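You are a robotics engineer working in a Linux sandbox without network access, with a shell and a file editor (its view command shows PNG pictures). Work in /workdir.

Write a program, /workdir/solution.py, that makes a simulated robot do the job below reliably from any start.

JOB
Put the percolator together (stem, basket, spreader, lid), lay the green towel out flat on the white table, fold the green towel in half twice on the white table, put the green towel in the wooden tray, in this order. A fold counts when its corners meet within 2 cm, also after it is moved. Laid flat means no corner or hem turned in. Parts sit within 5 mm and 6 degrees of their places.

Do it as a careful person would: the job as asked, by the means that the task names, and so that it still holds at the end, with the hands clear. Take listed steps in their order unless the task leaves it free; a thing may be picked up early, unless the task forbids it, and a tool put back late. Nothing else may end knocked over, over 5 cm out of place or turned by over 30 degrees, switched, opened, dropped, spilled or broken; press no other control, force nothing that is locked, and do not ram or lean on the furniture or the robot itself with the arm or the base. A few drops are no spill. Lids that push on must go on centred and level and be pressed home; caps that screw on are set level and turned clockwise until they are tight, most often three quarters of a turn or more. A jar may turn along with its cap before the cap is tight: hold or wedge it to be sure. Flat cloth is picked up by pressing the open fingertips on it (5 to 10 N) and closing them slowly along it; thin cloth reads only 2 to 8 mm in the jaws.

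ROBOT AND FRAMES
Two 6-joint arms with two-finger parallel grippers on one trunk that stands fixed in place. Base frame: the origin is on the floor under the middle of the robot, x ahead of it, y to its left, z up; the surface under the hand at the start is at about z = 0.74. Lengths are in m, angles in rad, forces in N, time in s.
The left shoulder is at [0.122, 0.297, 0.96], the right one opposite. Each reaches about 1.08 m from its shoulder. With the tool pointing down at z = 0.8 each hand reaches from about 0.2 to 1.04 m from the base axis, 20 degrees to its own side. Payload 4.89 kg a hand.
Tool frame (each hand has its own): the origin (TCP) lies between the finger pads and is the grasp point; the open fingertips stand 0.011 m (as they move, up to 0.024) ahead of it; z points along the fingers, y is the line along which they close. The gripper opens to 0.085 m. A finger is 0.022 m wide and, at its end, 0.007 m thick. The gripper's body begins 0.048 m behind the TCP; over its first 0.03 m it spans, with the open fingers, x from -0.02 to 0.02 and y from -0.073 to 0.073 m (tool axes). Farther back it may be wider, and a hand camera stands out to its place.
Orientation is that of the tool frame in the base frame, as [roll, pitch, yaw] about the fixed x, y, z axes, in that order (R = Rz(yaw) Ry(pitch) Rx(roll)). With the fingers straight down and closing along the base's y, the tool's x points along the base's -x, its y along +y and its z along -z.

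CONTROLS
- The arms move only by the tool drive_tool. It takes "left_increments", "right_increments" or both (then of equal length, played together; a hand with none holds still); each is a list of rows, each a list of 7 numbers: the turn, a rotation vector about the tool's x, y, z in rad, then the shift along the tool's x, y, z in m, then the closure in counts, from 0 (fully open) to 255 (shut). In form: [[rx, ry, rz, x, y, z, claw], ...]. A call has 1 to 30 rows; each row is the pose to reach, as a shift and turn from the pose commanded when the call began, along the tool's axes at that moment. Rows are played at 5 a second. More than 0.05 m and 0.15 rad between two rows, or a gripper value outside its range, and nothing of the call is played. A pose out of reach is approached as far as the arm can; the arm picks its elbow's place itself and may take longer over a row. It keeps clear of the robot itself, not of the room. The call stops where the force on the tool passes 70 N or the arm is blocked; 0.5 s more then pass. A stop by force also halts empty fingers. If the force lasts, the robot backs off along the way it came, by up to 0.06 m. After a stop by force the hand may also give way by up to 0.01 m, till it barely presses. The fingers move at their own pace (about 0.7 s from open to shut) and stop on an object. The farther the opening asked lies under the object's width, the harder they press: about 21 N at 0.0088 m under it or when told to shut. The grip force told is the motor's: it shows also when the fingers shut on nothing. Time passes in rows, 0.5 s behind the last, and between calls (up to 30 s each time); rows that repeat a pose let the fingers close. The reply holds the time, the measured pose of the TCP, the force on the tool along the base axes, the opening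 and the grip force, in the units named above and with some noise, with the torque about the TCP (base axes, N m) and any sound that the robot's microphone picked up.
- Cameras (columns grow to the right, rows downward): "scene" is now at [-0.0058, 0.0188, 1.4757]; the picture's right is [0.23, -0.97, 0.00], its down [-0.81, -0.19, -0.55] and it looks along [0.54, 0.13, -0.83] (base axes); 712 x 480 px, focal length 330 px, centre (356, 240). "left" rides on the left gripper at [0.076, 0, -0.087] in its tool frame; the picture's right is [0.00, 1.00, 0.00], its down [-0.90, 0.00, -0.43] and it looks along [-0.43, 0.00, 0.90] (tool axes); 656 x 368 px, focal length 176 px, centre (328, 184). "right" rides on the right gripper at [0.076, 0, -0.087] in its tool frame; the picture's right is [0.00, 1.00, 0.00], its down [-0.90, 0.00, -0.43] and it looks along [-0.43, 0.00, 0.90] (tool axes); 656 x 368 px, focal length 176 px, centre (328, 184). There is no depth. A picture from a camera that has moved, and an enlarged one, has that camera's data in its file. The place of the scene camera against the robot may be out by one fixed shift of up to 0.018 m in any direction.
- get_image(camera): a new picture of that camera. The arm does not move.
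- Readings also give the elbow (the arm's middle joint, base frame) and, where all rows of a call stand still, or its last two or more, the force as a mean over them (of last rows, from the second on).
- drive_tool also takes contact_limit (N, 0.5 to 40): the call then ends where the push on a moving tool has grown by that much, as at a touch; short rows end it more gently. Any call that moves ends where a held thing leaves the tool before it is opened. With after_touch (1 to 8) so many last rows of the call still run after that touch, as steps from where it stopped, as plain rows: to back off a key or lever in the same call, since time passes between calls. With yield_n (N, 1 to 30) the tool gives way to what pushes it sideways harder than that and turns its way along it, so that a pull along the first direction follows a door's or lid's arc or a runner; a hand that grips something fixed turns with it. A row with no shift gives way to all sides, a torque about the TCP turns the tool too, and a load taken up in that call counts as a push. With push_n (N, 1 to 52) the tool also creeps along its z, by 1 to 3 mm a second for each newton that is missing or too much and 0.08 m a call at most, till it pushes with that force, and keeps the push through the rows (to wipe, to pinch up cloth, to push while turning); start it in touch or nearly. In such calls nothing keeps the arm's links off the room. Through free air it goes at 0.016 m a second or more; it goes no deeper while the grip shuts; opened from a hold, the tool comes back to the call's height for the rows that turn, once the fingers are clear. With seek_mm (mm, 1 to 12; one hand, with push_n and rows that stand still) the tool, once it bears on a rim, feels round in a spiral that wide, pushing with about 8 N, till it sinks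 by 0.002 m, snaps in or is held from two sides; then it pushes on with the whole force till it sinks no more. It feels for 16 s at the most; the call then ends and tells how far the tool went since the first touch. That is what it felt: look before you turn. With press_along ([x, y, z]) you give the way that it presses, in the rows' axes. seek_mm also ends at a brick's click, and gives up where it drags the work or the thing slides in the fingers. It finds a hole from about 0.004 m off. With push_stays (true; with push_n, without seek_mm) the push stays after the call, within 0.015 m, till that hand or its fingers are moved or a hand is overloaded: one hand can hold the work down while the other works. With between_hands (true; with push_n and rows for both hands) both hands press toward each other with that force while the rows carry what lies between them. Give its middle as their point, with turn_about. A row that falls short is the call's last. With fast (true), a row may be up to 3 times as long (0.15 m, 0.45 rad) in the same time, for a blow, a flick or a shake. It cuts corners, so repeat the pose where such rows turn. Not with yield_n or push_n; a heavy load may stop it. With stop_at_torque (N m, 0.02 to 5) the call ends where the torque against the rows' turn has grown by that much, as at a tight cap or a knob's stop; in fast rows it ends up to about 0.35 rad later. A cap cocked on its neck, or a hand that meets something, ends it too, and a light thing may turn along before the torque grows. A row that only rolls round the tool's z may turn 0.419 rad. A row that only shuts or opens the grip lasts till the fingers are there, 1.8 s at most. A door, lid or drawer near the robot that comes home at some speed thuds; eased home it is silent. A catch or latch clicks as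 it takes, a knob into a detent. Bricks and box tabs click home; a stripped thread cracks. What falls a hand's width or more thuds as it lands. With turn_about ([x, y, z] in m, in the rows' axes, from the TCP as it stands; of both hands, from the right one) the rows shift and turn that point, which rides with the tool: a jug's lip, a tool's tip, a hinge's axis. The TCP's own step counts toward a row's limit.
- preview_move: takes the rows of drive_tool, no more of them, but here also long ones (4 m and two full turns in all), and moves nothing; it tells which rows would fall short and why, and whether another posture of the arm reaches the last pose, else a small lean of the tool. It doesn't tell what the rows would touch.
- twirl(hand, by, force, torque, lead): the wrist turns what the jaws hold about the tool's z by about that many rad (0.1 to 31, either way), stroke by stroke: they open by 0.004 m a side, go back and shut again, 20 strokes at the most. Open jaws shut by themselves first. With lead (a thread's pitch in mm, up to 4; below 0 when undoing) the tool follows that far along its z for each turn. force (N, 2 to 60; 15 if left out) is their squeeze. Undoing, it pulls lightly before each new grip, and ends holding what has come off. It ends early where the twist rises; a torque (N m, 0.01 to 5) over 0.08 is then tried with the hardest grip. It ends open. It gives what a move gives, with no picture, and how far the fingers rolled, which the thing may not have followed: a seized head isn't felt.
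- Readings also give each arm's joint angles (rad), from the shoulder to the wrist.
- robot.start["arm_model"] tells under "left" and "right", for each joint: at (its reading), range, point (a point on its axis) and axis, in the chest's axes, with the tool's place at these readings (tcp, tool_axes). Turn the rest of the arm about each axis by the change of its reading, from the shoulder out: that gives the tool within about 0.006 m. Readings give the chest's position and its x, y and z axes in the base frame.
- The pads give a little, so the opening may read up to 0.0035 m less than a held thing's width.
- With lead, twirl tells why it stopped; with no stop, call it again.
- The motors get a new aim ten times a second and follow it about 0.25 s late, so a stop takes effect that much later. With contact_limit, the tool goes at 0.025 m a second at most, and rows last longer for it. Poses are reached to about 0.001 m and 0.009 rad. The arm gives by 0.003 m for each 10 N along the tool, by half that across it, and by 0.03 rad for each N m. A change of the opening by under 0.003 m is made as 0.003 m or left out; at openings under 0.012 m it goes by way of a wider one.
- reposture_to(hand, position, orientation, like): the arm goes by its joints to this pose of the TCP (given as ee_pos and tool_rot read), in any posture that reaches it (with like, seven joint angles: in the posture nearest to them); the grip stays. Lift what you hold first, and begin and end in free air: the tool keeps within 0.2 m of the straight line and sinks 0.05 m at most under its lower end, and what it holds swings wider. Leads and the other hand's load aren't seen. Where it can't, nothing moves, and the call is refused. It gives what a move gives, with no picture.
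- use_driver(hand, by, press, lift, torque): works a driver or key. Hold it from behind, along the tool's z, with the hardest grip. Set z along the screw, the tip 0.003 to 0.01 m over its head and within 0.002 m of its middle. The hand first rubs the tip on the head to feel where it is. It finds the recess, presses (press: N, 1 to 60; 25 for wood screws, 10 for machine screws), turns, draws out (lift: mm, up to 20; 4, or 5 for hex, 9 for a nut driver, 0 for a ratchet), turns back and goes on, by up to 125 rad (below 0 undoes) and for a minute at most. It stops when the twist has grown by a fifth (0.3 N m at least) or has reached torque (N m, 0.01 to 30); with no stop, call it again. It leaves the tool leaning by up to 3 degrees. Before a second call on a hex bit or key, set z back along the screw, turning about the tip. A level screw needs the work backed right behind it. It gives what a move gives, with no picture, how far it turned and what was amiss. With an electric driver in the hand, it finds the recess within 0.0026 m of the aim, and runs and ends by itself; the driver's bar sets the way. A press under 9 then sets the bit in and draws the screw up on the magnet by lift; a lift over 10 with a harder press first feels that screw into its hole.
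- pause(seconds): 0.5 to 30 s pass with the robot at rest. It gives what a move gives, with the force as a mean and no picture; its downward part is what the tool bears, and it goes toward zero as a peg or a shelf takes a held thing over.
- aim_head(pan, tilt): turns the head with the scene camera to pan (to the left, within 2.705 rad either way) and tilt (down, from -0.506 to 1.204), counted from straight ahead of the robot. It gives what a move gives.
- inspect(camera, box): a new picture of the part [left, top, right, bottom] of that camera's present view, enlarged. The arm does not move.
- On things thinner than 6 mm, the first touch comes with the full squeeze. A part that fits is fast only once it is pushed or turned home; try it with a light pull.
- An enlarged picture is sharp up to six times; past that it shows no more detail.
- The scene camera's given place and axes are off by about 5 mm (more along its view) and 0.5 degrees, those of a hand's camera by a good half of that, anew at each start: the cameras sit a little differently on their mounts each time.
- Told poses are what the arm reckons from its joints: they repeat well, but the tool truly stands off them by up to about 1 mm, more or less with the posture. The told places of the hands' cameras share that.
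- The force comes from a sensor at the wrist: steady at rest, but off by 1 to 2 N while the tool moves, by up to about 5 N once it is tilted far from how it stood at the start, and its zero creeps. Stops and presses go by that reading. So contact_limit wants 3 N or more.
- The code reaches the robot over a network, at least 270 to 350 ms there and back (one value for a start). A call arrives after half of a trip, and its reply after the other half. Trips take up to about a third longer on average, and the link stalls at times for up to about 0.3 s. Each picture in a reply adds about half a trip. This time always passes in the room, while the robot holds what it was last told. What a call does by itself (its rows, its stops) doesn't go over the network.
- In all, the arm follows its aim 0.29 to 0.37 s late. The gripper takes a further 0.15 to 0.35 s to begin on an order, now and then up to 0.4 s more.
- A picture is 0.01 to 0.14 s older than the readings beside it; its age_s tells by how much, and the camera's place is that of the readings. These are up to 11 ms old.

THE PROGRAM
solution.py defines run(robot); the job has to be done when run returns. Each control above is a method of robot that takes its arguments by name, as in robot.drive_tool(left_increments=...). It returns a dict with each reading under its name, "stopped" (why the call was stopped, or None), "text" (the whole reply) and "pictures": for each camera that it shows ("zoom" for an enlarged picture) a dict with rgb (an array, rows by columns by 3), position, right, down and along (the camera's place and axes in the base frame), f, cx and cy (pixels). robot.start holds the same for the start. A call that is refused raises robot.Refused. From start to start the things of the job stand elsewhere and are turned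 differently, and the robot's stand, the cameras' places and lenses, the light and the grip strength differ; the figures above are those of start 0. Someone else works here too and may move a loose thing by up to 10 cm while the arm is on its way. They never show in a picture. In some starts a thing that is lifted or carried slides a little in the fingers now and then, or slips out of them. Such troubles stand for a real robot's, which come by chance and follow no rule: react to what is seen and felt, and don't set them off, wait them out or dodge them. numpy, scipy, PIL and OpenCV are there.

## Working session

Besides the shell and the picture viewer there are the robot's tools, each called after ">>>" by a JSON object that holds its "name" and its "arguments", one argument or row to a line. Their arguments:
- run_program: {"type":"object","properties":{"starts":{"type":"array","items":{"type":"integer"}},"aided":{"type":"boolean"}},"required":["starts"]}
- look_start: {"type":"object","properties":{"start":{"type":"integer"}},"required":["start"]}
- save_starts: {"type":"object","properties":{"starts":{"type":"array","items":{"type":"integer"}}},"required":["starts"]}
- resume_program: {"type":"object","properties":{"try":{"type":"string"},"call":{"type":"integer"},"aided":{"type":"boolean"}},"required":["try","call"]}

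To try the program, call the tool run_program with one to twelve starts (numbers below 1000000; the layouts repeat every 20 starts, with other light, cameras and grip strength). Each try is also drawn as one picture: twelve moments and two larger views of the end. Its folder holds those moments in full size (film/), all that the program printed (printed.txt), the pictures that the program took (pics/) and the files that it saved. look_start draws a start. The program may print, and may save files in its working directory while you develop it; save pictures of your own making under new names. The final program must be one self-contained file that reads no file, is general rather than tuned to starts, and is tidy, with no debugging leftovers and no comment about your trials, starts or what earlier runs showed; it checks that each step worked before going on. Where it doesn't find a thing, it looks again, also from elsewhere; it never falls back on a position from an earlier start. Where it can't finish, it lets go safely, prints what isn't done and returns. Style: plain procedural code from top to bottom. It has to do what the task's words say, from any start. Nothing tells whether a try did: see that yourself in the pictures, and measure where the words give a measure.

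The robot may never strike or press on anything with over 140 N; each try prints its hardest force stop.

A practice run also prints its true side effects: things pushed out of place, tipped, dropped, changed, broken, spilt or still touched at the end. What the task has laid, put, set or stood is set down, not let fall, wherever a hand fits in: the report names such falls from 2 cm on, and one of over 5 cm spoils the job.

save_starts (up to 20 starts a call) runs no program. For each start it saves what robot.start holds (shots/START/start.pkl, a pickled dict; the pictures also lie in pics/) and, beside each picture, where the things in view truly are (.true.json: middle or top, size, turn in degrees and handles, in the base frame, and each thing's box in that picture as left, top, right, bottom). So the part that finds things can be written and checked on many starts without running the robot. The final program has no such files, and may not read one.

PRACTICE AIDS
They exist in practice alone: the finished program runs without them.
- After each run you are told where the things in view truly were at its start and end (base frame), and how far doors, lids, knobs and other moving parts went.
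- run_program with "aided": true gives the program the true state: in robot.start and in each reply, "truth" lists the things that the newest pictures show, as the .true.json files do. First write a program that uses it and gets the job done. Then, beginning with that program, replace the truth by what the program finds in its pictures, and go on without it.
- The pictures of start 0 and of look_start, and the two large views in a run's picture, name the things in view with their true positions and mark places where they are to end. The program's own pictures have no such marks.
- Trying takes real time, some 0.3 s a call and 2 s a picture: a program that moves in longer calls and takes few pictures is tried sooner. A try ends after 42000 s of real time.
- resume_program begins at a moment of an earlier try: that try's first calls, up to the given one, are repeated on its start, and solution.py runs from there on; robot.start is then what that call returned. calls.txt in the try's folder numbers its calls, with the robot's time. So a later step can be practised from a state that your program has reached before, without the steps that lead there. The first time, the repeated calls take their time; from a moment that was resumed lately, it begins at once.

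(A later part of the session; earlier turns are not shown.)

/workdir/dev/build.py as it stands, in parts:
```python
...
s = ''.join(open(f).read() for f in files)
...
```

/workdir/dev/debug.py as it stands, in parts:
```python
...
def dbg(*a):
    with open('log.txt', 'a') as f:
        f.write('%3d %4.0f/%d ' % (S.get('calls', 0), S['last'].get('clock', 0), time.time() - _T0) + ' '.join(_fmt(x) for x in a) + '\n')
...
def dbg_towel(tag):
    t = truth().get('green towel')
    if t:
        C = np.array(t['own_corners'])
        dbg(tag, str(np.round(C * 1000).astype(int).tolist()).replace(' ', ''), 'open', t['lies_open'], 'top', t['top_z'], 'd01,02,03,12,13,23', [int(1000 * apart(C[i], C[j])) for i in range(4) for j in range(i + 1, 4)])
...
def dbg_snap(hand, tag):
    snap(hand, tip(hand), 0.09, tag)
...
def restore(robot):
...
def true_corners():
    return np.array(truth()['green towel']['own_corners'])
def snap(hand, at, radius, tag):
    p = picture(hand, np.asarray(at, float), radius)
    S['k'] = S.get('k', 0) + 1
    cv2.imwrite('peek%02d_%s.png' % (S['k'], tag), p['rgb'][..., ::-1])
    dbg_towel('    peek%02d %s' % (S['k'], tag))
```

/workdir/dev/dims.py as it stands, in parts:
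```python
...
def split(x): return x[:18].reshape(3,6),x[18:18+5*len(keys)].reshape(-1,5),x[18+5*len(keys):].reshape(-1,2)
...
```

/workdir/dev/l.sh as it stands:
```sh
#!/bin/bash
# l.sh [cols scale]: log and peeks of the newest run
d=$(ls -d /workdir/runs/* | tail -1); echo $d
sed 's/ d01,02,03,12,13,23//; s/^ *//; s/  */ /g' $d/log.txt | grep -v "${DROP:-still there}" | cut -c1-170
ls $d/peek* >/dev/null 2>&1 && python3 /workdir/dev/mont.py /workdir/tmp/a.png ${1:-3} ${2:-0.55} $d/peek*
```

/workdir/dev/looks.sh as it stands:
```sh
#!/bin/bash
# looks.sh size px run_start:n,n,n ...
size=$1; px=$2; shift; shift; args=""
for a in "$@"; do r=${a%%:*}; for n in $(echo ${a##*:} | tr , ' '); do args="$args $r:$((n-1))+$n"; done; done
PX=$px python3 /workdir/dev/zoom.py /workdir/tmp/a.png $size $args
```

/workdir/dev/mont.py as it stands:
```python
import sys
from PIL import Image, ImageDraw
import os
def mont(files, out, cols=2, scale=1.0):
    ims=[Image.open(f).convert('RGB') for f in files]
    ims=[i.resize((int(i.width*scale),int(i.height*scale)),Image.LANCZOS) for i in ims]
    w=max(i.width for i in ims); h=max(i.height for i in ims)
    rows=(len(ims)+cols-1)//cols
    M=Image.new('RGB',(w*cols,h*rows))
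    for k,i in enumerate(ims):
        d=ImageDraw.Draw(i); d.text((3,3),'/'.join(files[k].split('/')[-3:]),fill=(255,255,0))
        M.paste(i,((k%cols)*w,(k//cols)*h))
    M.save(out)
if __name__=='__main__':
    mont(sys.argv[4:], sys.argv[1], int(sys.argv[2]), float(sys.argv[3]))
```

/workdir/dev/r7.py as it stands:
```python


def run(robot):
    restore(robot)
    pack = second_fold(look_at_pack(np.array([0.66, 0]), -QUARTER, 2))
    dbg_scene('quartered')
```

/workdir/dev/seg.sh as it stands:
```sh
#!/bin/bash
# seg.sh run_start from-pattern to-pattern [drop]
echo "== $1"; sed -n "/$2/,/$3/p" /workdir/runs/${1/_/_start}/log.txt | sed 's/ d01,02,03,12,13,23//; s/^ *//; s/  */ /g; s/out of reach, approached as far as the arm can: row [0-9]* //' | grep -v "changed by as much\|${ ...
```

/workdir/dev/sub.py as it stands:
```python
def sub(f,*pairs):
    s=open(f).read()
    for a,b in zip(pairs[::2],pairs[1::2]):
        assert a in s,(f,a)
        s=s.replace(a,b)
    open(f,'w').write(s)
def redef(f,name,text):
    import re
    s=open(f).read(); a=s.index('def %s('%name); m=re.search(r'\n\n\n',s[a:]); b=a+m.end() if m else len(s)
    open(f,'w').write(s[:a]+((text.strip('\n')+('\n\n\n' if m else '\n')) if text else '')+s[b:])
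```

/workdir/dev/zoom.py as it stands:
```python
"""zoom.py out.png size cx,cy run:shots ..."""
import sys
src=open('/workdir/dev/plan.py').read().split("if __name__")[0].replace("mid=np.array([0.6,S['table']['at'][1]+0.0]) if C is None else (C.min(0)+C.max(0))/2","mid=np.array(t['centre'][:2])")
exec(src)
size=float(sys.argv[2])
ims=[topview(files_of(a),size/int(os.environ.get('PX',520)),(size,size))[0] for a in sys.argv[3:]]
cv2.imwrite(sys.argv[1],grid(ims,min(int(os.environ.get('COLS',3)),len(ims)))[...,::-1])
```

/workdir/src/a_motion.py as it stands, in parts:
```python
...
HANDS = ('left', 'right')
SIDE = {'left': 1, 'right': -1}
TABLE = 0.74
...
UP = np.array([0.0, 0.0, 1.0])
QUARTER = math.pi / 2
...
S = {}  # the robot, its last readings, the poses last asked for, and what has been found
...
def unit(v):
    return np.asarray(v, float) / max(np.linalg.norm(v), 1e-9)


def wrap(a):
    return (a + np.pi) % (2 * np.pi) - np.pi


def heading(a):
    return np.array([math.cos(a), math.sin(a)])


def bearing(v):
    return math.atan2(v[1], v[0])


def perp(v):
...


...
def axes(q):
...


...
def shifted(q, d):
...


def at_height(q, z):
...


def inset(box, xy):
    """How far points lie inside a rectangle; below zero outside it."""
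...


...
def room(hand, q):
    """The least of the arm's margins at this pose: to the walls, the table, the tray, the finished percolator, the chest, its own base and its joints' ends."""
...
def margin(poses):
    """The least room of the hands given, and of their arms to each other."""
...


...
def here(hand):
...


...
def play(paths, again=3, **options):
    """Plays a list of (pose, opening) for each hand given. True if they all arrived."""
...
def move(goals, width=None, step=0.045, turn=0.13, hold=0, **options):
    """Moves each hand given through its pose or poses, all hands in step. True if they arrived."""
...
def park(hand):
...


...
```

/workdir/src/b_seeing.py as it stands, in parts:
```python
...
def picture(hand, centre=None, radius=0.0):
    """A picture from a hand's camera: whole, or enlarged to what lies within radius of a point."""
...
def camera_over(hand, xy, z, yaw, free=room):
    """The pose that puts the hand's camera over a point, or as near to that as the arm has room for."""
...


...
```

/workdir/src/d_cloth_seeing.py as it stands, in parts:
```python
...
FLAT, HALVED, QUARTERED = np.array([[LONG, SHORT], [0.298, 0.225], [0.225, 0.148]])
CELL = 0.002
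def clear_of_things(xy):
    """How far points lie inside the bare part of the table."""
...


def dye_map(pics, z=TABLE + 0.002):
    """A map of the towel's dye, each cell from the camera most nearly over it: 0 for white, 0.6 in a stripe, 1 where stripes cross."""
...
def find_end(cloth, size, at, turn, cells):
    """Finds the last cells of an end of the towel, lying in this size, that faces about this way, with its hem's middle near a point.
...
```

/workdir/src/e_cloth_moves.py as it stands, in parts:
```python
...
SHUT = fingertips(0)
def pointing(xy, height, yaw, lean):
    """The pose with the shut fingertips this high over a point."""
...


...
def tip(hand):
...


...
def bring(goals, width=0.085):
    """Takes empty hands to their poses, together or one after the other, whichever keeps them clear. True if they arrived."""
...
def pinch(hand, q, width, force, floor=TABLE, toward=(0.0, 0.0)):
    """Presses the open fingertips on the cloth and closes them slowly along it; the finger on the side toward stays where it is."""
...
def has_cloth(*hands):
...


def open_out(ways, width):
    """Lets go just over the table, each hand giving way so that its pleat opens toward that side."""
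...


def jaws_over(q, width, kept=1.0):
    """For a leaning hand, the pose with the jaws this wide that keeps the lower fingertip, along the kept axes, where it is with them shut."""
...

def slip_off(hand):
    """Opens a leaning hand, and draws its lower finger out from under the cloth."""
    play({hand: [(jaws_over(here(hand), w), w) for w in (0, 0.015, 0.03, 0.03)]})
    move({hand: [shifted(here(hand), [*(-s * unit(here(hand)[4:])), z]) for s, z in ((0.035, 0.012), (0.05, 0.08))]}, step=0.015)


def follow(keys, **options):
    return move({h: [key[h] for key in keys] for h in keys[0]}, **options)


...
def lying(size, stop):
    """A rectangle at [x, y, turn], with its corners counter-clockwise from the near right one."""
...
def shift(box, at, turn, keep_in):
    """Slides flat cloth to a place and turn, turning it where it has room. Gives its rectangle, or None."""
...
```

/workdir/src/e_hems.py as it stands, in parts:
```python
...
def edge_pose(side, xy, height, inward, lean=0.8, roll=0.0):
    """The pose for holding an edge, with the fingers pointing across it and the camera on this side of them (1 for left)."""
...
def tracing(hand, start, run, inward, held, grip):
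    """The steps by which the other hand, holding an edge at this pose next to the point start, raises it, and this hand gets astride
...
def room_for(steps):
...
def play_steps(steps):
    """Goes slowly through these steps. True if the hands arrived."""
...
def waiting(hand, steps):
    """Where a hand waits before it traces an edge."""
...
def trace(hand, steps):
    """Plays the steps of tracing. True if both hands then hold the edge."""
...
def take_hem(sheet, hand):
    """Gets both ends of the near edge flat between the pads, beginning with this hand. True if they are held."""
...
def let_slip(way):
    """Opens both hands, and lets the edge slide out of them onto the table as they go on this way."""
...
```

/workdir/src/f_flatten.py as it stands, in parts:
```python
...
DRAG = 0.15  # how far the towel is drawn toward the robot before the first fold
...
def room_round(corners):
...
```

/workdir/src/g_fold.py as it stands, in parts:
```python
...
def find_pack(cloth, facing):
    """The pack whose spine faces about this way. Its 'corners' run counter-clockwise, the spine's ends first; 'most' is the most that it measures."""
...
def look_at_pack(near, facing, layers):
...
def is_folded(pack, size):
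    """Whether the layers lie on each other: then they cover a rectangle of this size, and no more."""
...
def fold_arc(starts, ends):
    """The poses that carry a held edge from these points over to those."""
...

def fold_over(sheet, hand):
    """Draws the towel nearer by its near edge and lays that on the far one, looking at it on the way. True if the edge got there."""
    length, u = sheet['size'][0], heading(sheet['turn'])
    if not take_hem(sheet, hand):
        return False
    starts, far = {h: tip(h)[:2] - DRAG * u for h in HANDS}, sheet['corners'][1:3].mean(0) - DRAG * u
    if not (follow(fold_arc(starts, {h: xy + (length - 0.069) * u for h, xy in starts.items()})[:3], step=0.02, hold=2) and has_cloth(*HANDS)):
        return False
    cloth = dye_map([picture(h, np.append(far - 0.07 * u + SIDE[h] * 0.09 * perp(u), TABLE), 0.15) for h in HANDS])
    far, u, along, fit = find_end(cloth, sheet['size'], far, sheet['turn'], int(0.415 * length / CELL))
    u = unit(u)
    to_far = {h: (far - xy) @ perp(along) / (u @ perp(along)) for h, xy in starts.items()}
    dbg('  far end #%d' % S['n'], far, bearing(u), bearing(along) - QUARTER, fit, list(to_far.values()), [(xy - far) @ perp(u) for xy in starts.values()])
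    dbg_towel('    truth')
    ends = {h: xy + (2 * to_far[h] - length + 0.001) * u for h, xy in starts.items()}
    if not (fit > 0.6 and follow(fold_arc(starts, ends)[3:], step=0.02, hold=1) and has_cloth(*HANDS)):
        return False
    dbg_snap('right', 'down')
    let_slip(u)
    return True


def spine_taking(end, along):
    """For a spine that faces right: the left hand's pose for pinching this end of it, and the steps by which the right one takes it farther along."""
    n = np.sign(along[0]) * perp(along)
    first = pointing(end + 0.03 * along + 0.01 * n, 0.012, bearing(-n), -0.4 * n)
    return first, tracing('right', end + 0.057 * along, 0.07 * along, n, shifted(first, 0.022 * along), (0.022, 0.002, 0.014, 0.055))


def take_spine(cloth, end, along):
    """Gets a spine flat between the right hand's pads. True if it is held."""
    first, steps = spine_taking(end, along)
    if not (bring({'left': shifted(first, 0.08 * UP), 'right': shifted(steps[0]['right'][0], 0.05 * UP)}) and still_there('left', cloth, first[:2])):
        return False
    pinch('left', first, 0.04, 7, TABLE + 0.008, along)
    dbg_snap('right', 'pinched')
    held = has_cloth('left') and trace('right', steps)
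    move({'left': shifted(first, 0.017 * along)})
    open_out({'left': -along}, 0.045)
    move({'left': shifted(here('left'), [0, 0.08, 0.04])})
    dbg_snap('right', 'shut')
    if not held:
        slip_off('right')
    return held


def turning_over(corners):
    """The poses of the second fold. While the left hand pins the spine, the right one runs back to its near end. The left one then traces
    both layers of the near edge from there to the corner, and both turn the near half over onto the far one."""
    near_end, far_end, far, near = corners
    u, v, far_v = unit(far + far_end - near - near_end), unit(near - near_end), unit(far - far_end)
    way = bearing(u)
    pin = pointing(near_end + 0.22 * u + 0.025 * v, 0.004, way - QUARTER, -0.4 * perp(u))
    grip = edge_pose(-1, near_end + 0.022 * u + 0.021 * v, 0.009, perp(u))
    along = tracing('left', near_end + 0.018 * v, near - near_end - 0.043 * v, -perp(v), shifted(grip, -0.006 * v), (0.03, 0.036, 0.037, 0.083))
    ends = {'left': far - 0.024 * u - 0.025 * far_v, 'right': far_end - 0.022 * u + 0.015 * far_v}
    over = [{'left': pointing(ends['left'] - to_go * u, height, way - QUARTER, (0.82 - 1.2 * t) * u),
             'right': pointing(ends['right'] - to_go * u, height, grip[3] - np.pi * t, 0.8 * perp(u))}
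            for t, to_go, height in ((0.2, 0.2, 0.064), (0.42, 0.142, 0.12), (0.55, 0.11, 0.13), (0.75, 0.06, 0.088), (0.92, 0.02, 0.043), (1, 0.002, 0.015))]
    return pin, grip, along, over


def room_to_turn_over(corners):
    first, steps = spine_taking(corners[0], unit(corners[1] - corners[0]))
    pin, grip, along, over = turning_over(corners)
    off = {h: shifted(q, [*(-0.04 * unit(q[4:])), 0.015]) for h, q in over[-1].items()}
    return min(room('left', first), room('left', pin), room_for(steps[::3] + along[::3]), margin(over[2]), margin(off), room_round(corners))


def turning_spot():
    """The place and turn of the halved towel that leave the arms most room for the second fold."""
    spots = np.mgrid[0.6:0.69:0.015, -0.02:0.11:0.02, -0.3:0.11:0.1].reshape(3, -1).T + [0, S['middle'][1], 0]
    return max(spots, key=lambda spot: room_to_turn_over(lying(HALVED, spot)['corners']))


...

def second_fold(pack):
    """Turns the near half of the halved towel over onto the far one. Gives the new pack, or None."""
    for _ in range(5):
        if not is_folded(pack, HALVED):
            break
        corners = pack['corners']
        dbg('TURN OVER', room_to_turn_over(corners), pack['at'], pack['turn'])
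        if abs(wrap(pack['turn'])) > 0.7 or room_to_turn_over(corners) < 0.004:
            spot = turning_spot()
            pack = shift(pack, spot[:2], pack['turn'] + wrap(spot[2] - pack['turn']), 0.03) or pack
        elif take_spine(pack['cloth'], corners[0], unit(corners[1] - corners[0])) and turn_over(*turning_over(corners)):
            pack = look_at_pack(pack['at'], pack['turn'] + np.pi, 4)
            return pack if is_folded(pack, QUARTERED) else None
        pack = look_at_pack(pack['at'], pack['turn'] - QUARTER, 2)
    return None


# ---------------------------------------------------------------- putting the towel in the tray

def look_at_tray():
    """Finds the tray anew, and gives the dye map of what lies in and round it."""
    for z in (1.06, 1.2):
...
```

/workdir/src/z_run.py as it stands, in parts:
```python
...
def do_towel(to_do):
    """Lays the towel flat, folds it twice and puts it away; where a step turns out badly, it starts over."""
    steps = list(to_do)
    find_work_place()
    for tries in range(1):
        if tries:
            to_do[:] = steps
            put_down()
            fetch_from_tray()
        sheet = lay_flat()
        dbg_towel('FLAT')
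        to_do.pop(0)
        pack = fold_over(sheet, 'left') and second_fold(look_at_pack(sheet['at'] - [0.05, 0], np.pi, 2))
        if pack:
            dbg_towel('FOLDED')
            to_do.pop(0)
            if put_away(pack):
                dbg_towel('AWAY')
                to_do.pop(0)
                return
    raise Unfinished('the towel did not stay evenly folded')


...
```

View /workdir/tmp/a.png

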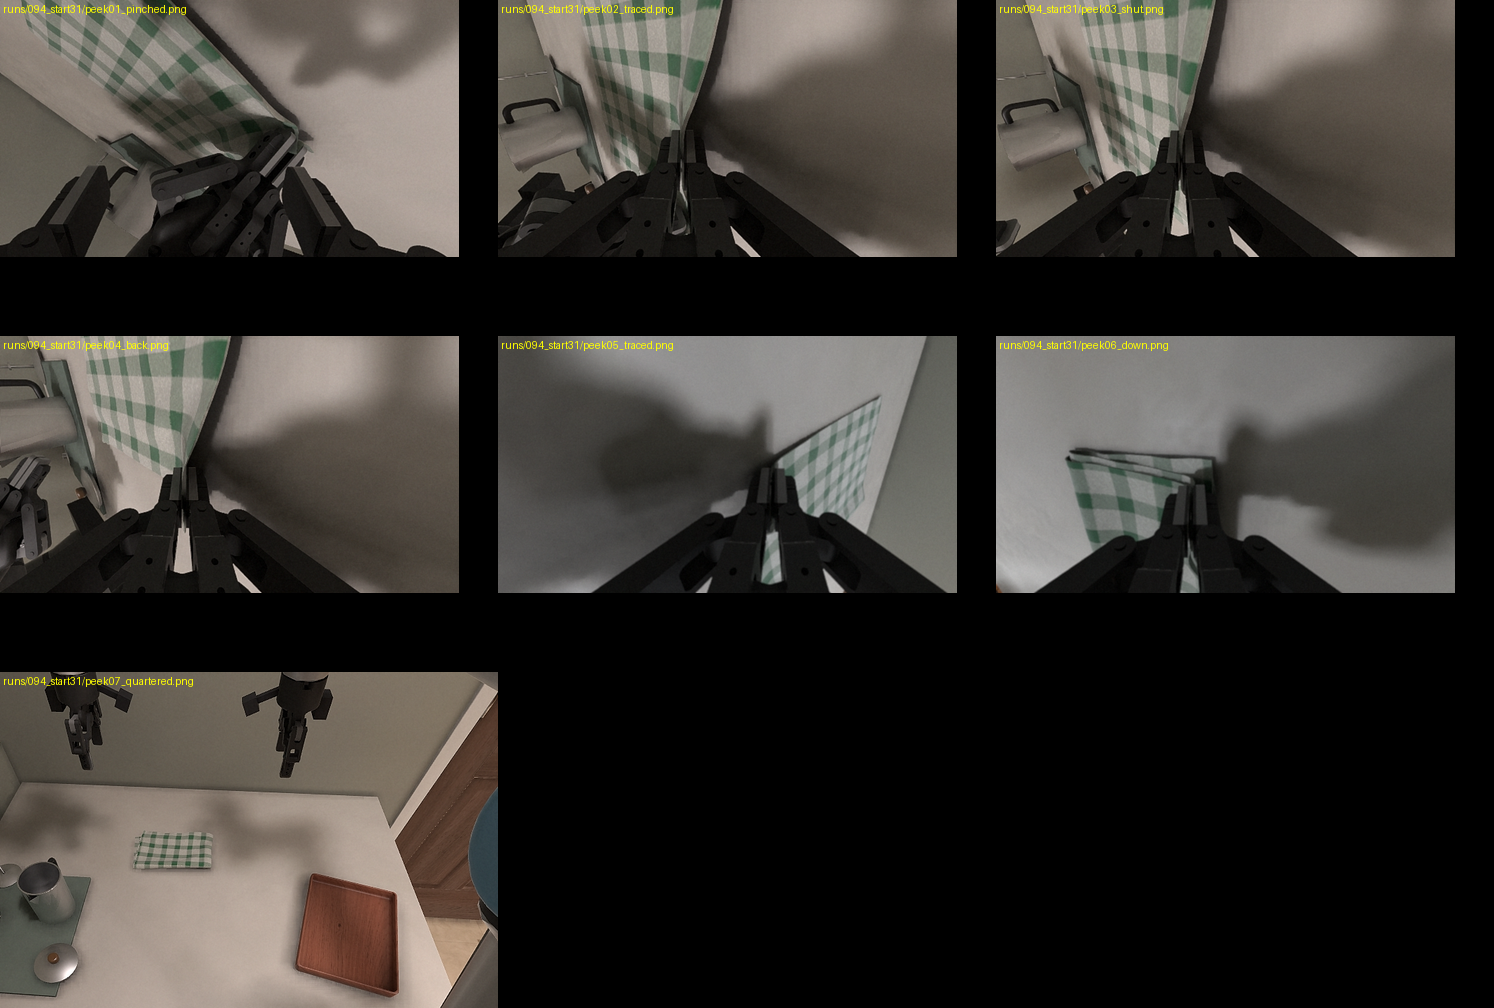

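```bash
cd /workdir && cat > tmp/e.py <<'E'
exec(open('/workdir/dev/sub.py').read())
D,M,H,F,G,Z=['/workdir/src/%s.py'%n for n in 'd_cloth_seeing e_cloth_moves e_hems f_flatten g_fold z_run'.split()]
redef(G,'fold_over','''
def landing(size, far, turn, starts):
    """Looks at the far edge, whose middle lies near this point. Gives the points where hands that held the taut near edge at the
    starts must lay it down to meet that one, or None."""
    u = heading(turn)
    cloth = dye_map([picture(h, np.append(far - 0.07 * u + SIDE[h] * 0.3 * size[1] * perp(u), TABLE), 0.15) for h in HANDS])
    far, u, along, fit = find_end(cloth, size, far, turn, int((0.5 * size[0] - 0.039) / CELL))
    u = unit(u)
    to_far = {h: (far - xy) @ perp(along) / (u @ perp(along)) for h, xy in starts.items()}
    dbg('  far end #%d' % S['n'], far, bearing(u), bearing(along) - QUARTER, fit, list(to_far.values()), [(xy - far) @ perp(u) for xy in starts.values()])
    dbg_towel('    truth')
    return {h: xy + (2 * to_far[h] - size[0] + 0.001) * u for h, xy in starts.items()} if fit > 0.6 else None


def first_fold(sheet):
    """Draws the flat towel nearer by its near hem and lays that on the far one. True if the hem got there."""
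    u = heading(sheet['turn'])
    if not take_hem(sheet, 'left'):
        return False
    starts = {h: tip(h)[:2] - DRAG * u for h in HANDS}
    raised = follow(fold_arc(starts, {h: xy + 0.39 * u for h, xy in starts.items()})[:3], step=0.02, hold=2) and has_cloth(*HANDS)
    ends = raised and landing(FLAT, sheet['corners'][1:3].mean(0) - DRAG * u, sheet['turn'], starts)
    if not (ends and follow(fold_arc(starts, ends)[3:], step=0.02, hold=1) and has_cloth(*HANDS)):
        return False
    dbg_snap('right', 'down')
    let_slip(u)
    return True
''')
sub(Z,"fold_over(sheet, 'left')","first_fold(sheet)")
redef(G,'spine_taking','''
def spine_taking(end, along):
    """For a spine that faces right: the left hand's pose for pinching this end of it, and the steps by which the right one takes it farther along."""
    n = np.sign(along[0]) * perp(along)
    first, held = [pointing(end + s * along + 0.01 * n, 0.009, bearing(-n), lean * n) for s, lean in ((0.03, 0), (0.052, -0.4))]
    return first, tracing('right', end + 0.057 * along, 0.07 * along, n, held, (0.022, 0.002, 0.014, 0.055))
''')
sub(G,"'right': shifted(steps[0]['right'][0], 0.05 * UP)","'right': waiting('right', steps)")
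redef(G,'turning_over','''
def running_back(pack):
    """The pose in which the left hand pins the halved towel's spine, and the one in which the right hand holds its near end."""
    end, u = pack['corners'][0], heading(pack['turn'])
    return pointing(end + 0.22 * u + 0.025 * perp(u), 0.004, pack['turn'] - QUARTER, -0.4 * perp(u)), edge_pose(-1, end + 0.022 * u + 0.021 * perp(u), 0.009, perp(u))


def turning_over(corners, grip):
    """With the right hand at the spine's near end: the steps by which the left one traces both layers of the near edge to its other end,
    and the poses in which they turn the near half over onto the far one."""
    near_end, far_end, far, near = corners
    u, v, far_v = unit(far + far_end - near - near_end), unit(near - near_end), unit(far - far_end)
    held = grip[:2] + SHUT * axes(grip)[:2, 2] - near_end
    along = tracing('left', near_end + (held @ v) * v, near - near_end - (held @ v + 0.025) * v, -perp(v), grip, (0.03, 0.033, held @ u + 0.015, 0.083))
    ends = {'left': far - 0.024 * u - 0.025 * far_v, 'right': far_end - (held @ u) * u + (held @ v) * far_v}
    return along, [{'left': pointing(ends['left'] - to_go * u, height, bearing(u) - QUARTER, (0.82 - 1.2 * t) * u),
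                    'right': pointing(ends['right'] - to_go * u, height, bearing(u) + np.pi * (1 - t), 0.8 * perp(u))}
                   for t, to_go, height in ((0.2, 0.2, 0.06), (0.42, 0.142, 0.115), (0.55, 0.11, 0.125), (0.75, 0.06, 0.086), (0.92, 0.02, 0.043), (1, 0, 0.015))]
''')
redef(G,'room_to_turn_over','''
def room_to_turn_over(pack):
    first, steps = spine_taking(pack['corners'][0], heading(pack['turn']))
    pin, grip = running_back(pack)
    along, over = turning_over(pack['corners'], grip)
    off = {h: shifted(q, [*(-0.04 * unit(q[4:])), 0.015]) for h, q in over[-1].items()}
    return min(room('left', first), room('left', pin), room_for(steps[::3] + along[::3]), margin(over[2]), margin(off), room_round(pack['corners']))
''')
redef(G,'turn_over','''
def turn_over(pack):
    """With the halved towel's spine in the right hand, gets both ends of its near edge and lays them on the far ones. True if they got there."""
    pin, grip = running_back(pack)
    over_pin = [shifted(pin, [0, 0.05, 0.1]), shifted(pin, 0.015 * UP)]
    move({'left': over_pin + [shifted(pin, 0.005 * UP), pin]}, width=0.0, step=0.03)
    play_steps([{'right': (jaws_over(q, width), width)} for q, width in ((here('right'), 0.016), (grip, 0.016), (grip, 0.0))])
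    move({'left': over_pin[::-1]})
    move({'left': camera_over('left', pack['at'] + [0, 0.03], 1.02, -QUARTER, room_beside)}, width=0.085)
    cloth = dye_map([picture('left', np.append(pack['at'], TABLE), 0.17)], TABLE + 0.004)
    if len(cloth['points']) < 1500 or not has_cloth('right'):
        return False
    _, far_end, far, near = find_pack(cloth, pack['turn'] - QUARTER)['corners']
    along, over = turning_over([near + far_end - far, far_end, far, near], grip)
    if not (move({'left': waiting('left', along)}) and trace('left', along)):
        return False
    starts = {h: tip(h)[:2] for h in HANDS}
    ends = follow(over[:2], step=0.02, hold=2) and landing(HALVED, (far + far_end) / 2, pack['turn'], starts)
    if not ends:
        return False
    u = heading(pack['turn'])
    more = {h: ((ends[h] - q[:2] - SHUT * axes(q)[:2, 2]) @ u) * u for h, q in over[-1].items()}
    dbg('  more', more, 'held', starts['right'] - (near + far_end - far))
    return follow([{h: shifted(q, more[h]) for h, q in key.items()} for key in over[2:]], step=0.02, hold=1) and has_cloth(*HANDS)
''')
redef(G,'second_fold','''
def second_fold(pack):
    """Turns the near half of the halved towel over onto the far one. Gives the new pack, or None."""
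    for _ in range(5):
        if not is_folded(pack, HALVED):
            break
        dbg('TURN OVER', room_to_turn_over(pack), pack['at'], pack['turn'])
        if abs(pack['turn']) > 0.7 or room_to_turn_over(pack) < 0.004:
            spot = turning_spot()
            pack = shift(pack, spot[:2], pack['turn'] + wrap(spot[2] - pack['turn']), 0.03) or pack
        elif take_spine(pack['cloth'], pack['corners'][0], unit(pack['corners'][1] - pack['corners'][0])):
            turned = turn_over(pack)
            dbg_snap('left', 'down')
            for h in HANDS:
                slip_off(h)
            if turned:
                pack = look_at_pack(pack['at'], pack['turn'] + np.pi, 4)
                return pack if is_folded(pack, QUARTERED) else None
        pack = look_at_pack(pack['at'], pack['turn'] - QUARTER, 2)
    return None
''')
sub(G,"room_to_turn_over(lying(HALVED, spot)['corners'])","room_to_turn_over(lying(HALVED, spot))")
redef(M,'slip_off','''
def slip_off(hand):
    """If a leaning hand is shut, opens it low down, and draws its lower finger out from under the cloth."""
    if S['width'][hand] < 0.012:
        if tip(hand)[2] > TABLE + 0.04:
            move({hand: shifted(here(hand), (TABLE + 0.02 + 0.02 * (clear_of_things(tip(hand)[:2]) < 0.04) - tip(hand)[2]) * UP)}, step=0.02)
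        play({hand: [(jaws_over(here(hand), w), w) for w in (0, 0.015, 0.03, 0.03)]})
        move({hand: [shifted(here(hand), [*(-s * unit(here(hand)[4:])), z]) for s, z in ((0.035, 0.012), (0.05, 0.08))]}, step=0.015)
''')
E
python3 tmp/e.py; python3 dev/build.py dev dev/r7.py runs/089_start31/shot002.pkl
```

```text
2000 lines
unused: ['begin', 'survey', 'assemble', 'lay_flat', 'first_fold', 'put_away', 'fetch_from_tray']
```

>>> {"name": "resume_program", "arguments": {
  "try": "088_start31",
  "call": 194,
  "aided": true
}}

```text
start 31: the program ran to its end; ended at 562 s after 53 calls; force stops 0; side effects: none; picture: runs/095_start31/film.png
truly, at the start (base frame, m): pump stem middle [0.588, 0.564, 0.811], turned 146.0 degrees; coffee basket middle [0.442, 0.565, 0.769], turned -5.0 degrees; spreader disc middle [0.322, 0.584, 0.755], turned 170.0 degrees; percolator lid middle [0.329, 0.338, 0.767], turned 93.0 degrees; green towel middle [0.491, 0.155, 0.757], its own corners [[0.467, 0.282, 0.741], [0.403, 0.184, 0.741], [0.571, 0.094, 0.741], [0.537, 0.273, 0.741]], 31% lying open; white table top [0.625, 0.045, 0.74], turned -90.0 degrees; linen tray top [0.472, -0.373, 0.745], turned -104.0 degrees; percolator pot middle [0.495, 0.385, 0.814], turned -90.0 degrees; draining board middle [0.425, 0.445, 0.744], turned -90.0 degrees
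truly, at the end (base frame, m): pump stem middle [0.588, 0.564, 0.811], turned 146.0 degrees; coffee basket middle [0.442, 0.565, 0.769], turned -5.0 degrees; spreader disc middle [0.322, 0.584, 0.755], turned 170.0 degrees; percolator lid middle [0.329, 0.338, 0.767], turned 93.0 degrees; green towel middle [0.723, 0.101, 0.744], its own corners [[0.781, 0.21, 0.741], [0.784, 0.217, 0.742], [0.79, 0.217, 0.744], [0.781, 0.212, 0.754]], 26% lying open; white table top [0.625, 0.045, 0.74], turned -90.0 degrees; linen tray top [0.472, -0.373, 0.745], turned -104.0 degrees; percolator pot middle [0.495, 0.385, 0.814], turned -90.0 degrees
```

```bash
cd /workdir && dev/l.sh 3 0.6
```

```text
/workdir/runs/095_start31
6 454/10 pack #2 [306. 297. 226. 223.] fill 0.961
6 454/10 truth [[774,168,741],[775,175,742],[488,102,749],[492,94,741]] open 0.510 top 0.757 (7 293 291 296 294 12)
6 454/10 TURN OVER -0.081 [0.6609 0.0277] 0.241
6 454/12 slide -0.130 [0.6609 0.0277 0.241 ] (0.660 0.039 0.241) (0.660 0.039 -0.000) (0.645 0.109 -0.000) hands [0.7657 0.1047 0.7653 0.1205] [ 0.5562 -0.0492 0.7653 0.1
15 475/71 pack #4 [306. 294. 224. 218.] fill 0.972
15 475/71 truth [[789,218,741],[792,225,742],[496,222,749],[498,213,741]] open 0.510 top 0.757 (7 293 291 296 294 12)
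15 475/71 TURN OVER 0.028 [0.6455 0.11 ] -0.003
22 494/126 pinched (left [ 0.5398 0.0097 0.767 -1.5839] 0.0057 4)
23 494/130 peek01 pinched [[787,215,741],[789,221,742],[492,207,747],[493,196,741]] open 0.490 top 0.761 (6 295 294 297 297 12)
25 502/187 pinched (left [ 0.5447 0.0203 0.7824 -1.5839] 0.0027 26) (right [0.6195 0.0034 0.7659 3.1285] 0.0021 26)
26 502/190 peek02 traced [[786,215,741],[789,221,742],[492,209,748],[493,197,741]] open 0.480 top 0.774 (6 294 293 297 296 13)
31 510/255 peek03 shut [[787,212,741],[789,219,742],[493,212,748],[494,200,741]] open 0.490 top 0.771 (7 294 293 296 295 13)
36 521/341 pack #9 [324. 294. 230. 267.] fill 0.877
36 521/341 truth [[787,212,741],[789,219,742],[493,216,748],[494,205,741]] open 0.500 top 0.773 (7 294 293 296 295 13)
39 533/426 pinched (left [ 0.4981 0.1905 0.7659 -1.5525] 0.0027 26) (right [0.5145 0.005 0.7769 3.1383] 0.0023 26)
40 533/430 peek04 traced [[785,210,741],[788,216,742],[499,213,766],[501,207,762]] open 0.500 top 0.783 (6 287 284 290 287 7)
43 538/470 far end #12 [0.7927 0.112 ] 0.098 0.060 0.852 (0.272 0.283) (0.105 -0.062)
43 538/470 truth [[782,210,741],[784,217,742],[616,214,876],[616,208,873]] open 0.310 top 0.890 (7 214 212 214 213 6)
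43 538/470 more {'left': array([-0.0031, 0. ]), 'right': array([ 0.0073, -0. ])} held [0.0163 0.0373]
45 544/514 peek05 down [[781,210,742],[783,216,744],[769,216,773],[767,210,773]] open 0.250 top 0.778 (6 33 34 32 33 6)
52 560/583 pack #15 [229. 230. 147. 142.] fill 0.952
52 560/583 truth [[781,210,741],[784,217,742],[790,217,744],[781,212,754]] open 0.260 top 0.760 (7 11 13 6 13 14)
53 560/584 peek06 quartered [[781,210,741],[784,217,742],[790,217,744],[781,212,754]] open 0.260 top 0.760 (7 11 13 6 13 14)
53 560/584 real time 584
```

View /workdir/tmp/a.png

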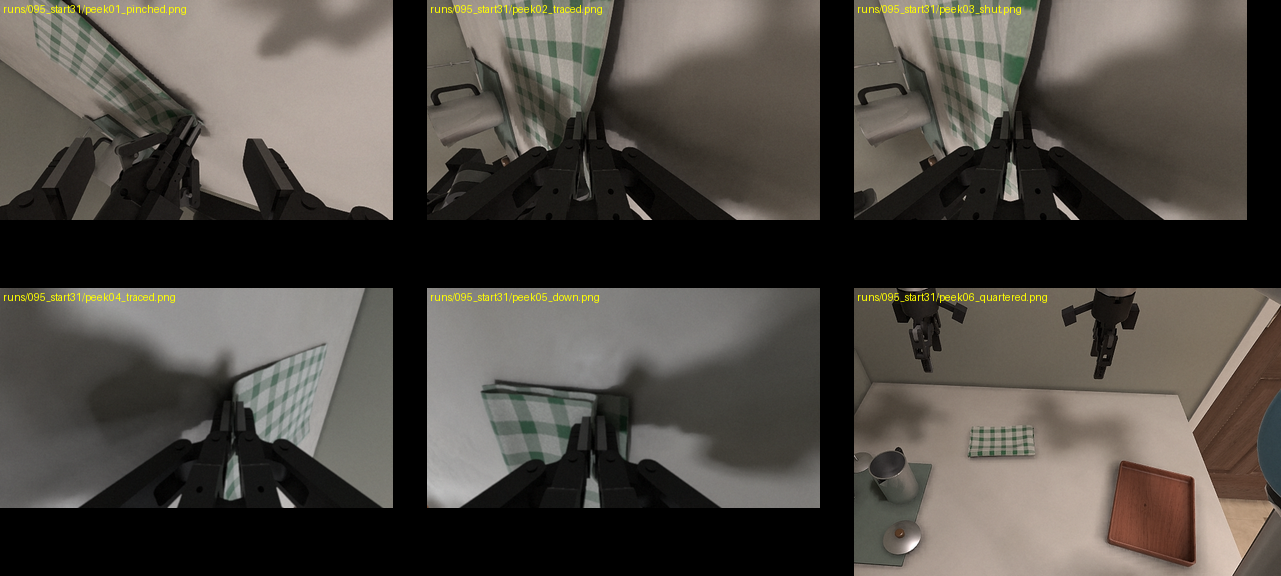

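```bash
cd /workdir && COLS=3 PX=480 python3 dev/zoom.py tmp/a.png 0.42 095_31:9 095_31:11+12 095_31:14+15
```

```text
(no output)
```

View /workdir/tmp/a.png

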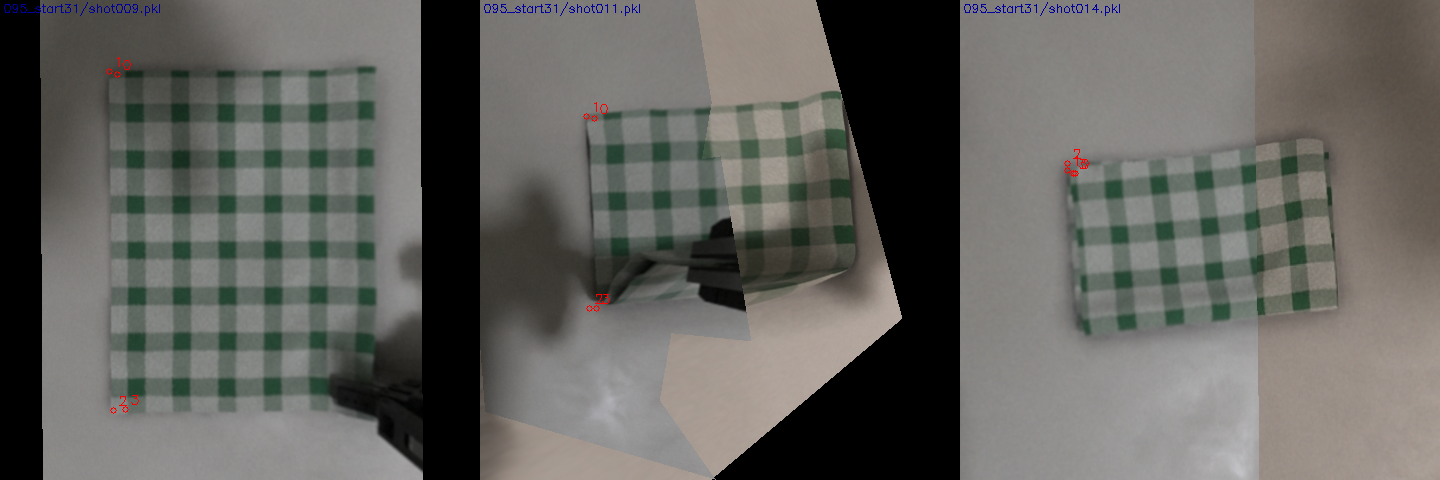

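```bash
cd /workdir && python3 - <<'E'
exec(open('/workdir/dev/sub.py').read())
sub('/workdir/src/g_fold.py',"""    if len(cloth['points']) < 1500 or not has_cloth('right'):""","""    cloth['points'] = cloth['points'][(inset(pack, cloth['points']) > -0.035) & (np.linalg.norm(cloth['points'] - pack['corners'][0], axis=1) > 0.1)]
    if len(cloth['points']) < 1500 or not has_cloth('right'):""")
E
W=210 dev/seg.sh 092_123 'LOOK 0' 'LOOK 2' 'xxx'; for s in 112 113 114 115 116 117 119 120 128 129 130; do sed -n '/LOOK 0/,$p' runs/092_start$s/log.txt | grep -m2 "pinched\|lay " | cut -c10-110 | tr '\n' ' '; echo; done; COLS=4 dev/looks.sh 0.56 380 092_114:74,80,85,96 092_129:59,70 092_130:48,59
```

```text
== 092_123
122 269 LOOK 0 #40 spread 0.280
122 269 corners #40 0.85 c2:75 0.84 c3:1 0.82 c0:13 0.72 c1:61 0.50 c1:57 0.50 c2:68
122 269 truth [[618,431,741],[553,334,741],[721,244,741],[687,423,741]] open 0.310 top 0.806 (116 213 69 190 160 182)
128 288 pinched (left [ 0.7348 0.2049 0.7666 -0.2599] 0.0027 29)
129 289 lay 0.824 end [ 0.9 -0.1] way -0.785 margin 0.036
131 296 peek01 hanging [[419,405,865],[411,291,1019],[429,344,1245],[428,404,963]] open 0.080 top 1.279 (191 384 98 232 127 288)
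134 306 peek02 laid [[657,233,745],[683,17,743],[879,-87,741],[770,80,741]] open 0.290 top 0.784 (217 389 190 221 107 199)
136 312 corners #41 0.72 c1:62 0.68 c3:60 0.67 c3:131 0.59 c2:194 0.56 c1:17 0.50 c1:50
136 312 truth [[657,233,745],[683,17,743],[879,-86,741],[770,80,741]] open 0.290 top 0.784 (217 388 190 221 107 198)
136 312 next None
141 318 LOOK 1 #43 spread 0.102
141 318 corners #43 0.75 c2:55 0.66 c2:49 0.65 c3:39 0.50 c1:51 0.50 c2:47 0.50 c2:48
141 318 truth [[657,233,744],[683,17,743],[879,-88,741],[770,80,741]] open 0.300 top 0.788 (217 390 190 222 107 200)
142 322 stopped: short left hand (row 1: the arm would meet the other arm; short by 0.024 m and 0.0 rad) 0.737 0.794
142 322 next False
144 322 LOOK 2 #45 spread 0.093
  pinched (right [ 0.6328  0.0559  0.7662 -0.2676] 0.0046 3)   lay 0.090 end [ 0.825 -0.3  ] way -1.047 margin 0.030 
  pinched (right [ 0.6839  0.1542  0.7664 -0.2537] 0.0027 10)   lay 0.132 end [ 0.875 -0.22 ] way -1.047 margin 0.026 
  pinched (right [ 0.6849  0.0055  0.767  -0.2347] 0.0064 9)   lay 0.132 end [ 0.875 -0.26 ] way -0.785 margin 0.030 
  pinched (right [ 0.6859  0.0539  0.766  -0.2586] 0.0065 4)   lay 0.135 end [ 0.9  -0.22] way -0.785 margin 0.031 
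  pinched (right [ 0.6845  0.1037  0.7662 -0.2503] 0.0057 2)   lay 0.150 end [ 0.875 -0.16 ] way -0.785 margin 0.032 
  pinched (left [0.654  0.2935 0.7666 0.905 ] 0.0024 43)   lay 0.115 end [0.85 0.3 ] way 0.785 margin 0.030 
  pinched (right [ 0.6844  0.0056  0.7652 -0.2687] 0.0028 39)   lay 0.117 end [ 0.875 -0.26 ] way -0.785 margin 0.030 
  pinched (right [ 0.6339  0.1552  0.7662 -0.2501] 0.0027 27)   lay 0.150 end [ 0.9  -0.18] way -1.047 margin 0.026 
  pinched (left [ 0.7826  0.2058  0.7669 -0.2886] 0.0036 4)   lay 1.402 end [0.525 0.44 ] way 1.571 margin 0.040 
  pinched (right [ 0.7323  0.0509  0.7653 -0.2156] 0.0055 2)   lay 0.149 end [ 0.925 -0.2  ] way -0.785 margin 0.026 
  pinched (right [ 0.732   0.106   0.7662 -0.2824] 0.0028 30)   lay 0.261 end [ 0.925 -0.14 ] way -0.785 margin 0.031 
```

View /workdir/tmp/a.png

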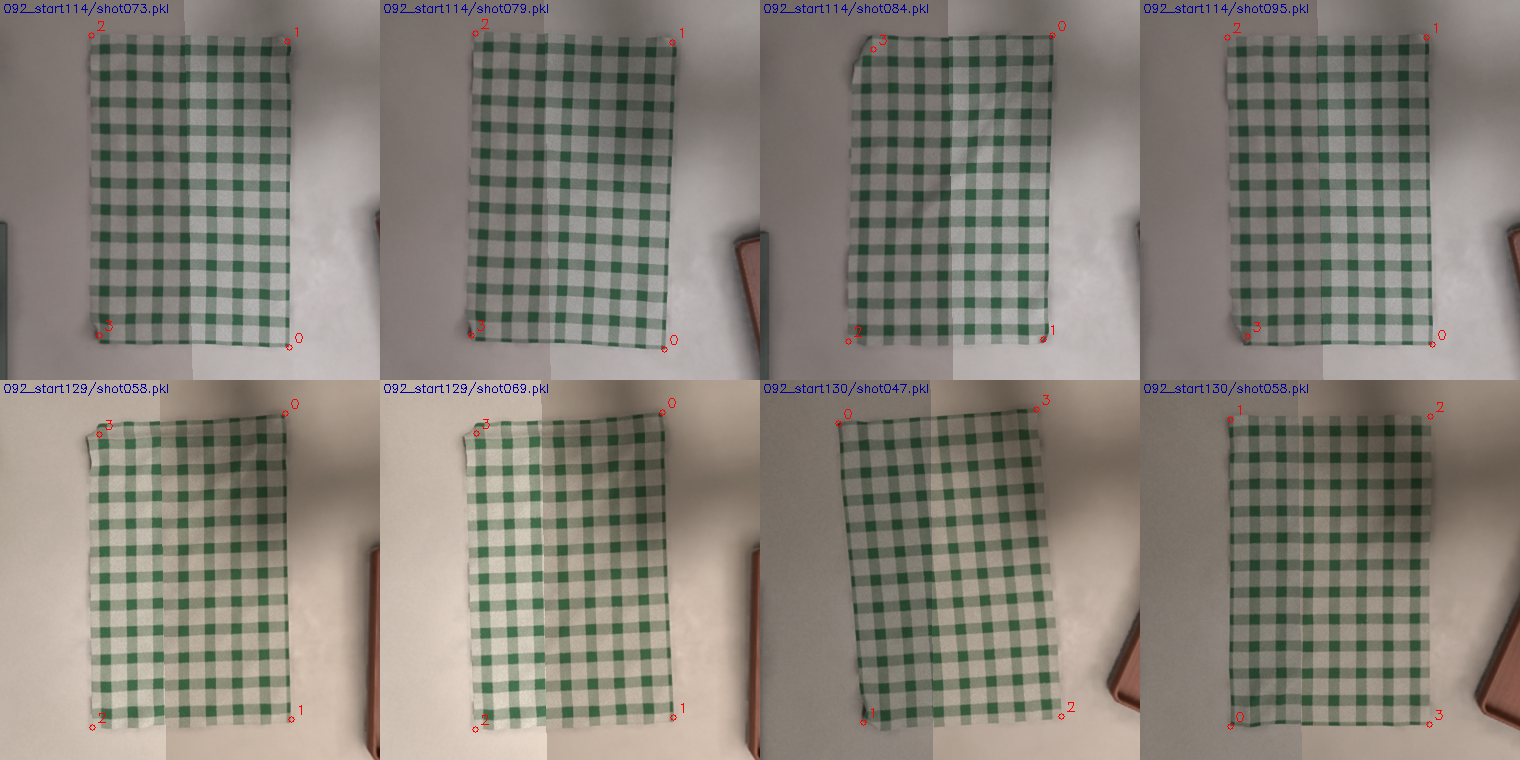

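```bash
cd /workdir && cat > dev/r9.py <<'E'


def run(robot):
    restore(robot)
    picture('left'); C = true_corners()
    park('right')
    def look(tag, c):
        snap('left', [*c, TABLE], 0.04, tag)
    def press(c, out, secs):
        yaw = wrap(bearing(out) + QUARTER) if out[0] > 0 else wrap(bearing(out) - QUARTER)
        for t in secs:
            keys = [pointing(c + s * out, h, yaw, (0, 0)) for s, h in ((-0.04, 0.04), (-0.035, 0.004), (-0.01, 0.004), (-0.01, 0.001))]
            move({'left': keys}, step=0.015, width=0.0)
            if t: S['last'] = robot.pause(seconds=t)
            move({'left': at_height(keys[-1], TABLE + 0.075)}, hold=3)
            look('p%d' % t, c)
    c = C[1, :2]; a, b = unit(C[2, :2] - c), -perp(unit(c - C[2, :2]))
    out = -unit(a + b)
    q = pointing(c - 0.036 * out, 0.005, wrap(bearing(out) + QUARTER), (0, 0))
    bring({'left': shifted(q, 0.06 * UP)})
    look('before', c)
    pinch('left', q, 0.034, 5)
    look('pinched', c)
    open_out({'left': out}, 0.045)
    look('opened', c)
    S['last'] = robot.pause(seconds=8)
    look('waited', c)
    c = true_corners()[1, :2]; q = pointing(c - 0.034 * out, 0.005, wrap(bearing(out) + QUARTER), (0, 0))
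    pinch('left', q, 0.034, 5)
    S['last'] = robot.pause(seconds=20)
    open_out({'left': out}, 0.045)
    look('opened20', c)
    S['last'] = robot.pause(seconds=8)
    look('waited', c)
    press(c, out, (0, 10))
    c = C[2, :2]; out = unit(a - b)
    bring({'left': pointing(c - 0.04 * out, 0.05, wrap(bearing(out) - QUARTER), (0, 0))}, 0.0)
    look('before', c)
    press(c, out, (0, 15))
E
python3 dev/build.py dev dev/r9.py runs/089_start31/shot002.pkl
```

```text
2034 lines
unused: ['begin', 'survey', 'assemble', 'lay_flat', 'first_fold', 'second_fold', 'put_away', 'fetch_from_tray']
```

>>> {"name": "resume_program", "arguments": {
  "try": "088_start31",
  "call": 194,
  "aided": true
}}

```text
start 31: the program ran to its end; ended at 582 s after 44 calls; force stops 0; side effects: none; picture: runs/096_start31/film.png
truly, at the start (base frame, m): pump stem middle [0.588, 0.564, 0.811], turned 146.0 degrees; coffee basket middle [0.442, 0.565, 0.769], turned -5.0 degrees; spreader disc middle [0.322, 0.584, 0.755], turned 170.0 degrees; percolator lid middle [0.329, 0.338, 0.767], turned 93.0 degrees; green towel middle [0.491, 0.155, 0.757], its own corners [[0.467, 0.282, 0.741], [0.403, 0.184, 0.741], [0.571, 0.094, 0.741], [0.537, 0.273, 0.741]], 31% lying open; white table top [0.625, 0.045, 0.74], turned -90.0 degrees; linen tray top [0.472, -0.373, 0.745], turned -104.0 degrees; percolator pot middle [0.495, 0.385, 0.814], turned -90.0 degrees; draining board middle [0.425, 0.445, 0.744], turned -90.0 degrees
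truly, at the end (base frame, m): pump stem middle [0.588, 0.564, 0.811], turned 146.0 degrees; coffee basket middle [0.442, 0.565, 0.769], turned -5.0 degrees; spreader disc middle [0.322, 0.584, 0.755], turned 170.0 degrees; percolator lid middle [0.329, 0.338, 0.767], turned 93.0 degrees; green towel middle [0.692, 0.074, 0.742], its own corners [[0.803, 0.219, 0.741], [0.804, 0.223, 0.743], [0.519, 0.142, 0.747], [0.521, 0.132, 0.741]], 51% lying open; white table top [0.625, 0.045, 0.74], turned -90.0 degrees; linen tray top [0.472, -0.373, 0.745], turned -104.0 degrees; percolator pot middle [0.495, 0.385, 0.814], turned -90.0 degrees; wooden tray middle [0.472, -0.373, 0.754], turned -104.0 degrees; draining board middle [0.425, 0.445, 0.744], turned -90.0 degrees
```

```bash
cd /workdir && dev/l.sh 4 0.55
```

```text
/workdir/runs/096_start31
7 461/16 peek01 before [[774,168,741],[775,175,742],[488,102,749],[492,94,741]] open 0.510 top 0.757 (7 293 291 296 294 12)
11 470/61 pinched (left [0.7561 0.1439 0.7674 2.6053] 0.0023 27)
12 470/65 peek02 pinched [[766,153,740],[767,161,744],[497,113,748],[500,104,741]] open 0.490 top 0.758 (9 272 270 274 273 11)
15 474/88 peek03 opened [[781,180,741],[782,185,743],[497,113,748],[500,104,741]] open 0.510 top 0.758 (5 291 291 293 293 11)
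17 484/96 peek04 waited [[781,180,741],[782,185,743],[497,113,748],[500,104,741]] open 0.510 top 0.758 (5 291 291 293 293 11)
21 493/137 pinched (left [0.7647 0.1556 0.7672 2.6053] 0.0023 26)
25 518/328 peek05 opened20 [[789,193,741],[789,197,743],[503,122,747],[506,112,741]] open 0.510 top 0.758 (4 294 294 295 295 12)
27 527/335 peek06 waited [[789,193,741],[789,197,743],[503,122,747],[506,112,741]] open 0.510 top 0.758 (4 294 294 295 295 12)
30 533/353 peek07 p0 [[793,201,741],[794,205,743],[507,127,747],[510,116,741]] open 0.510 top 0.758 (4 295 295 297 297 12)
34 549/435 peek08 p10 [[803,219,741],[804,223,743],[519,142,747],[521,132,741]] open 0.510 top 0.758 (4 294 295 296 297 11)
37 555/440 peek09 before [[803,219,741],[804,223,743],[519,142,747],[521,132,741]] open 0.510 top 0.758 (4 294 295 296 297 11)
40 560/446 peek10 p0 [[803,219,741],[804,223,743],[519,142,747],[521,132,741]] open 0.510 top 0.758 (4 294 295 296 297 11)
44 582/464 peek11 p15 [[803,219,741],[804,223,743],[519,142,747],[521,132,741]] open 0.510 top 0.758 (4 294 295 296 297 11)
44 582/464 real time 465
```

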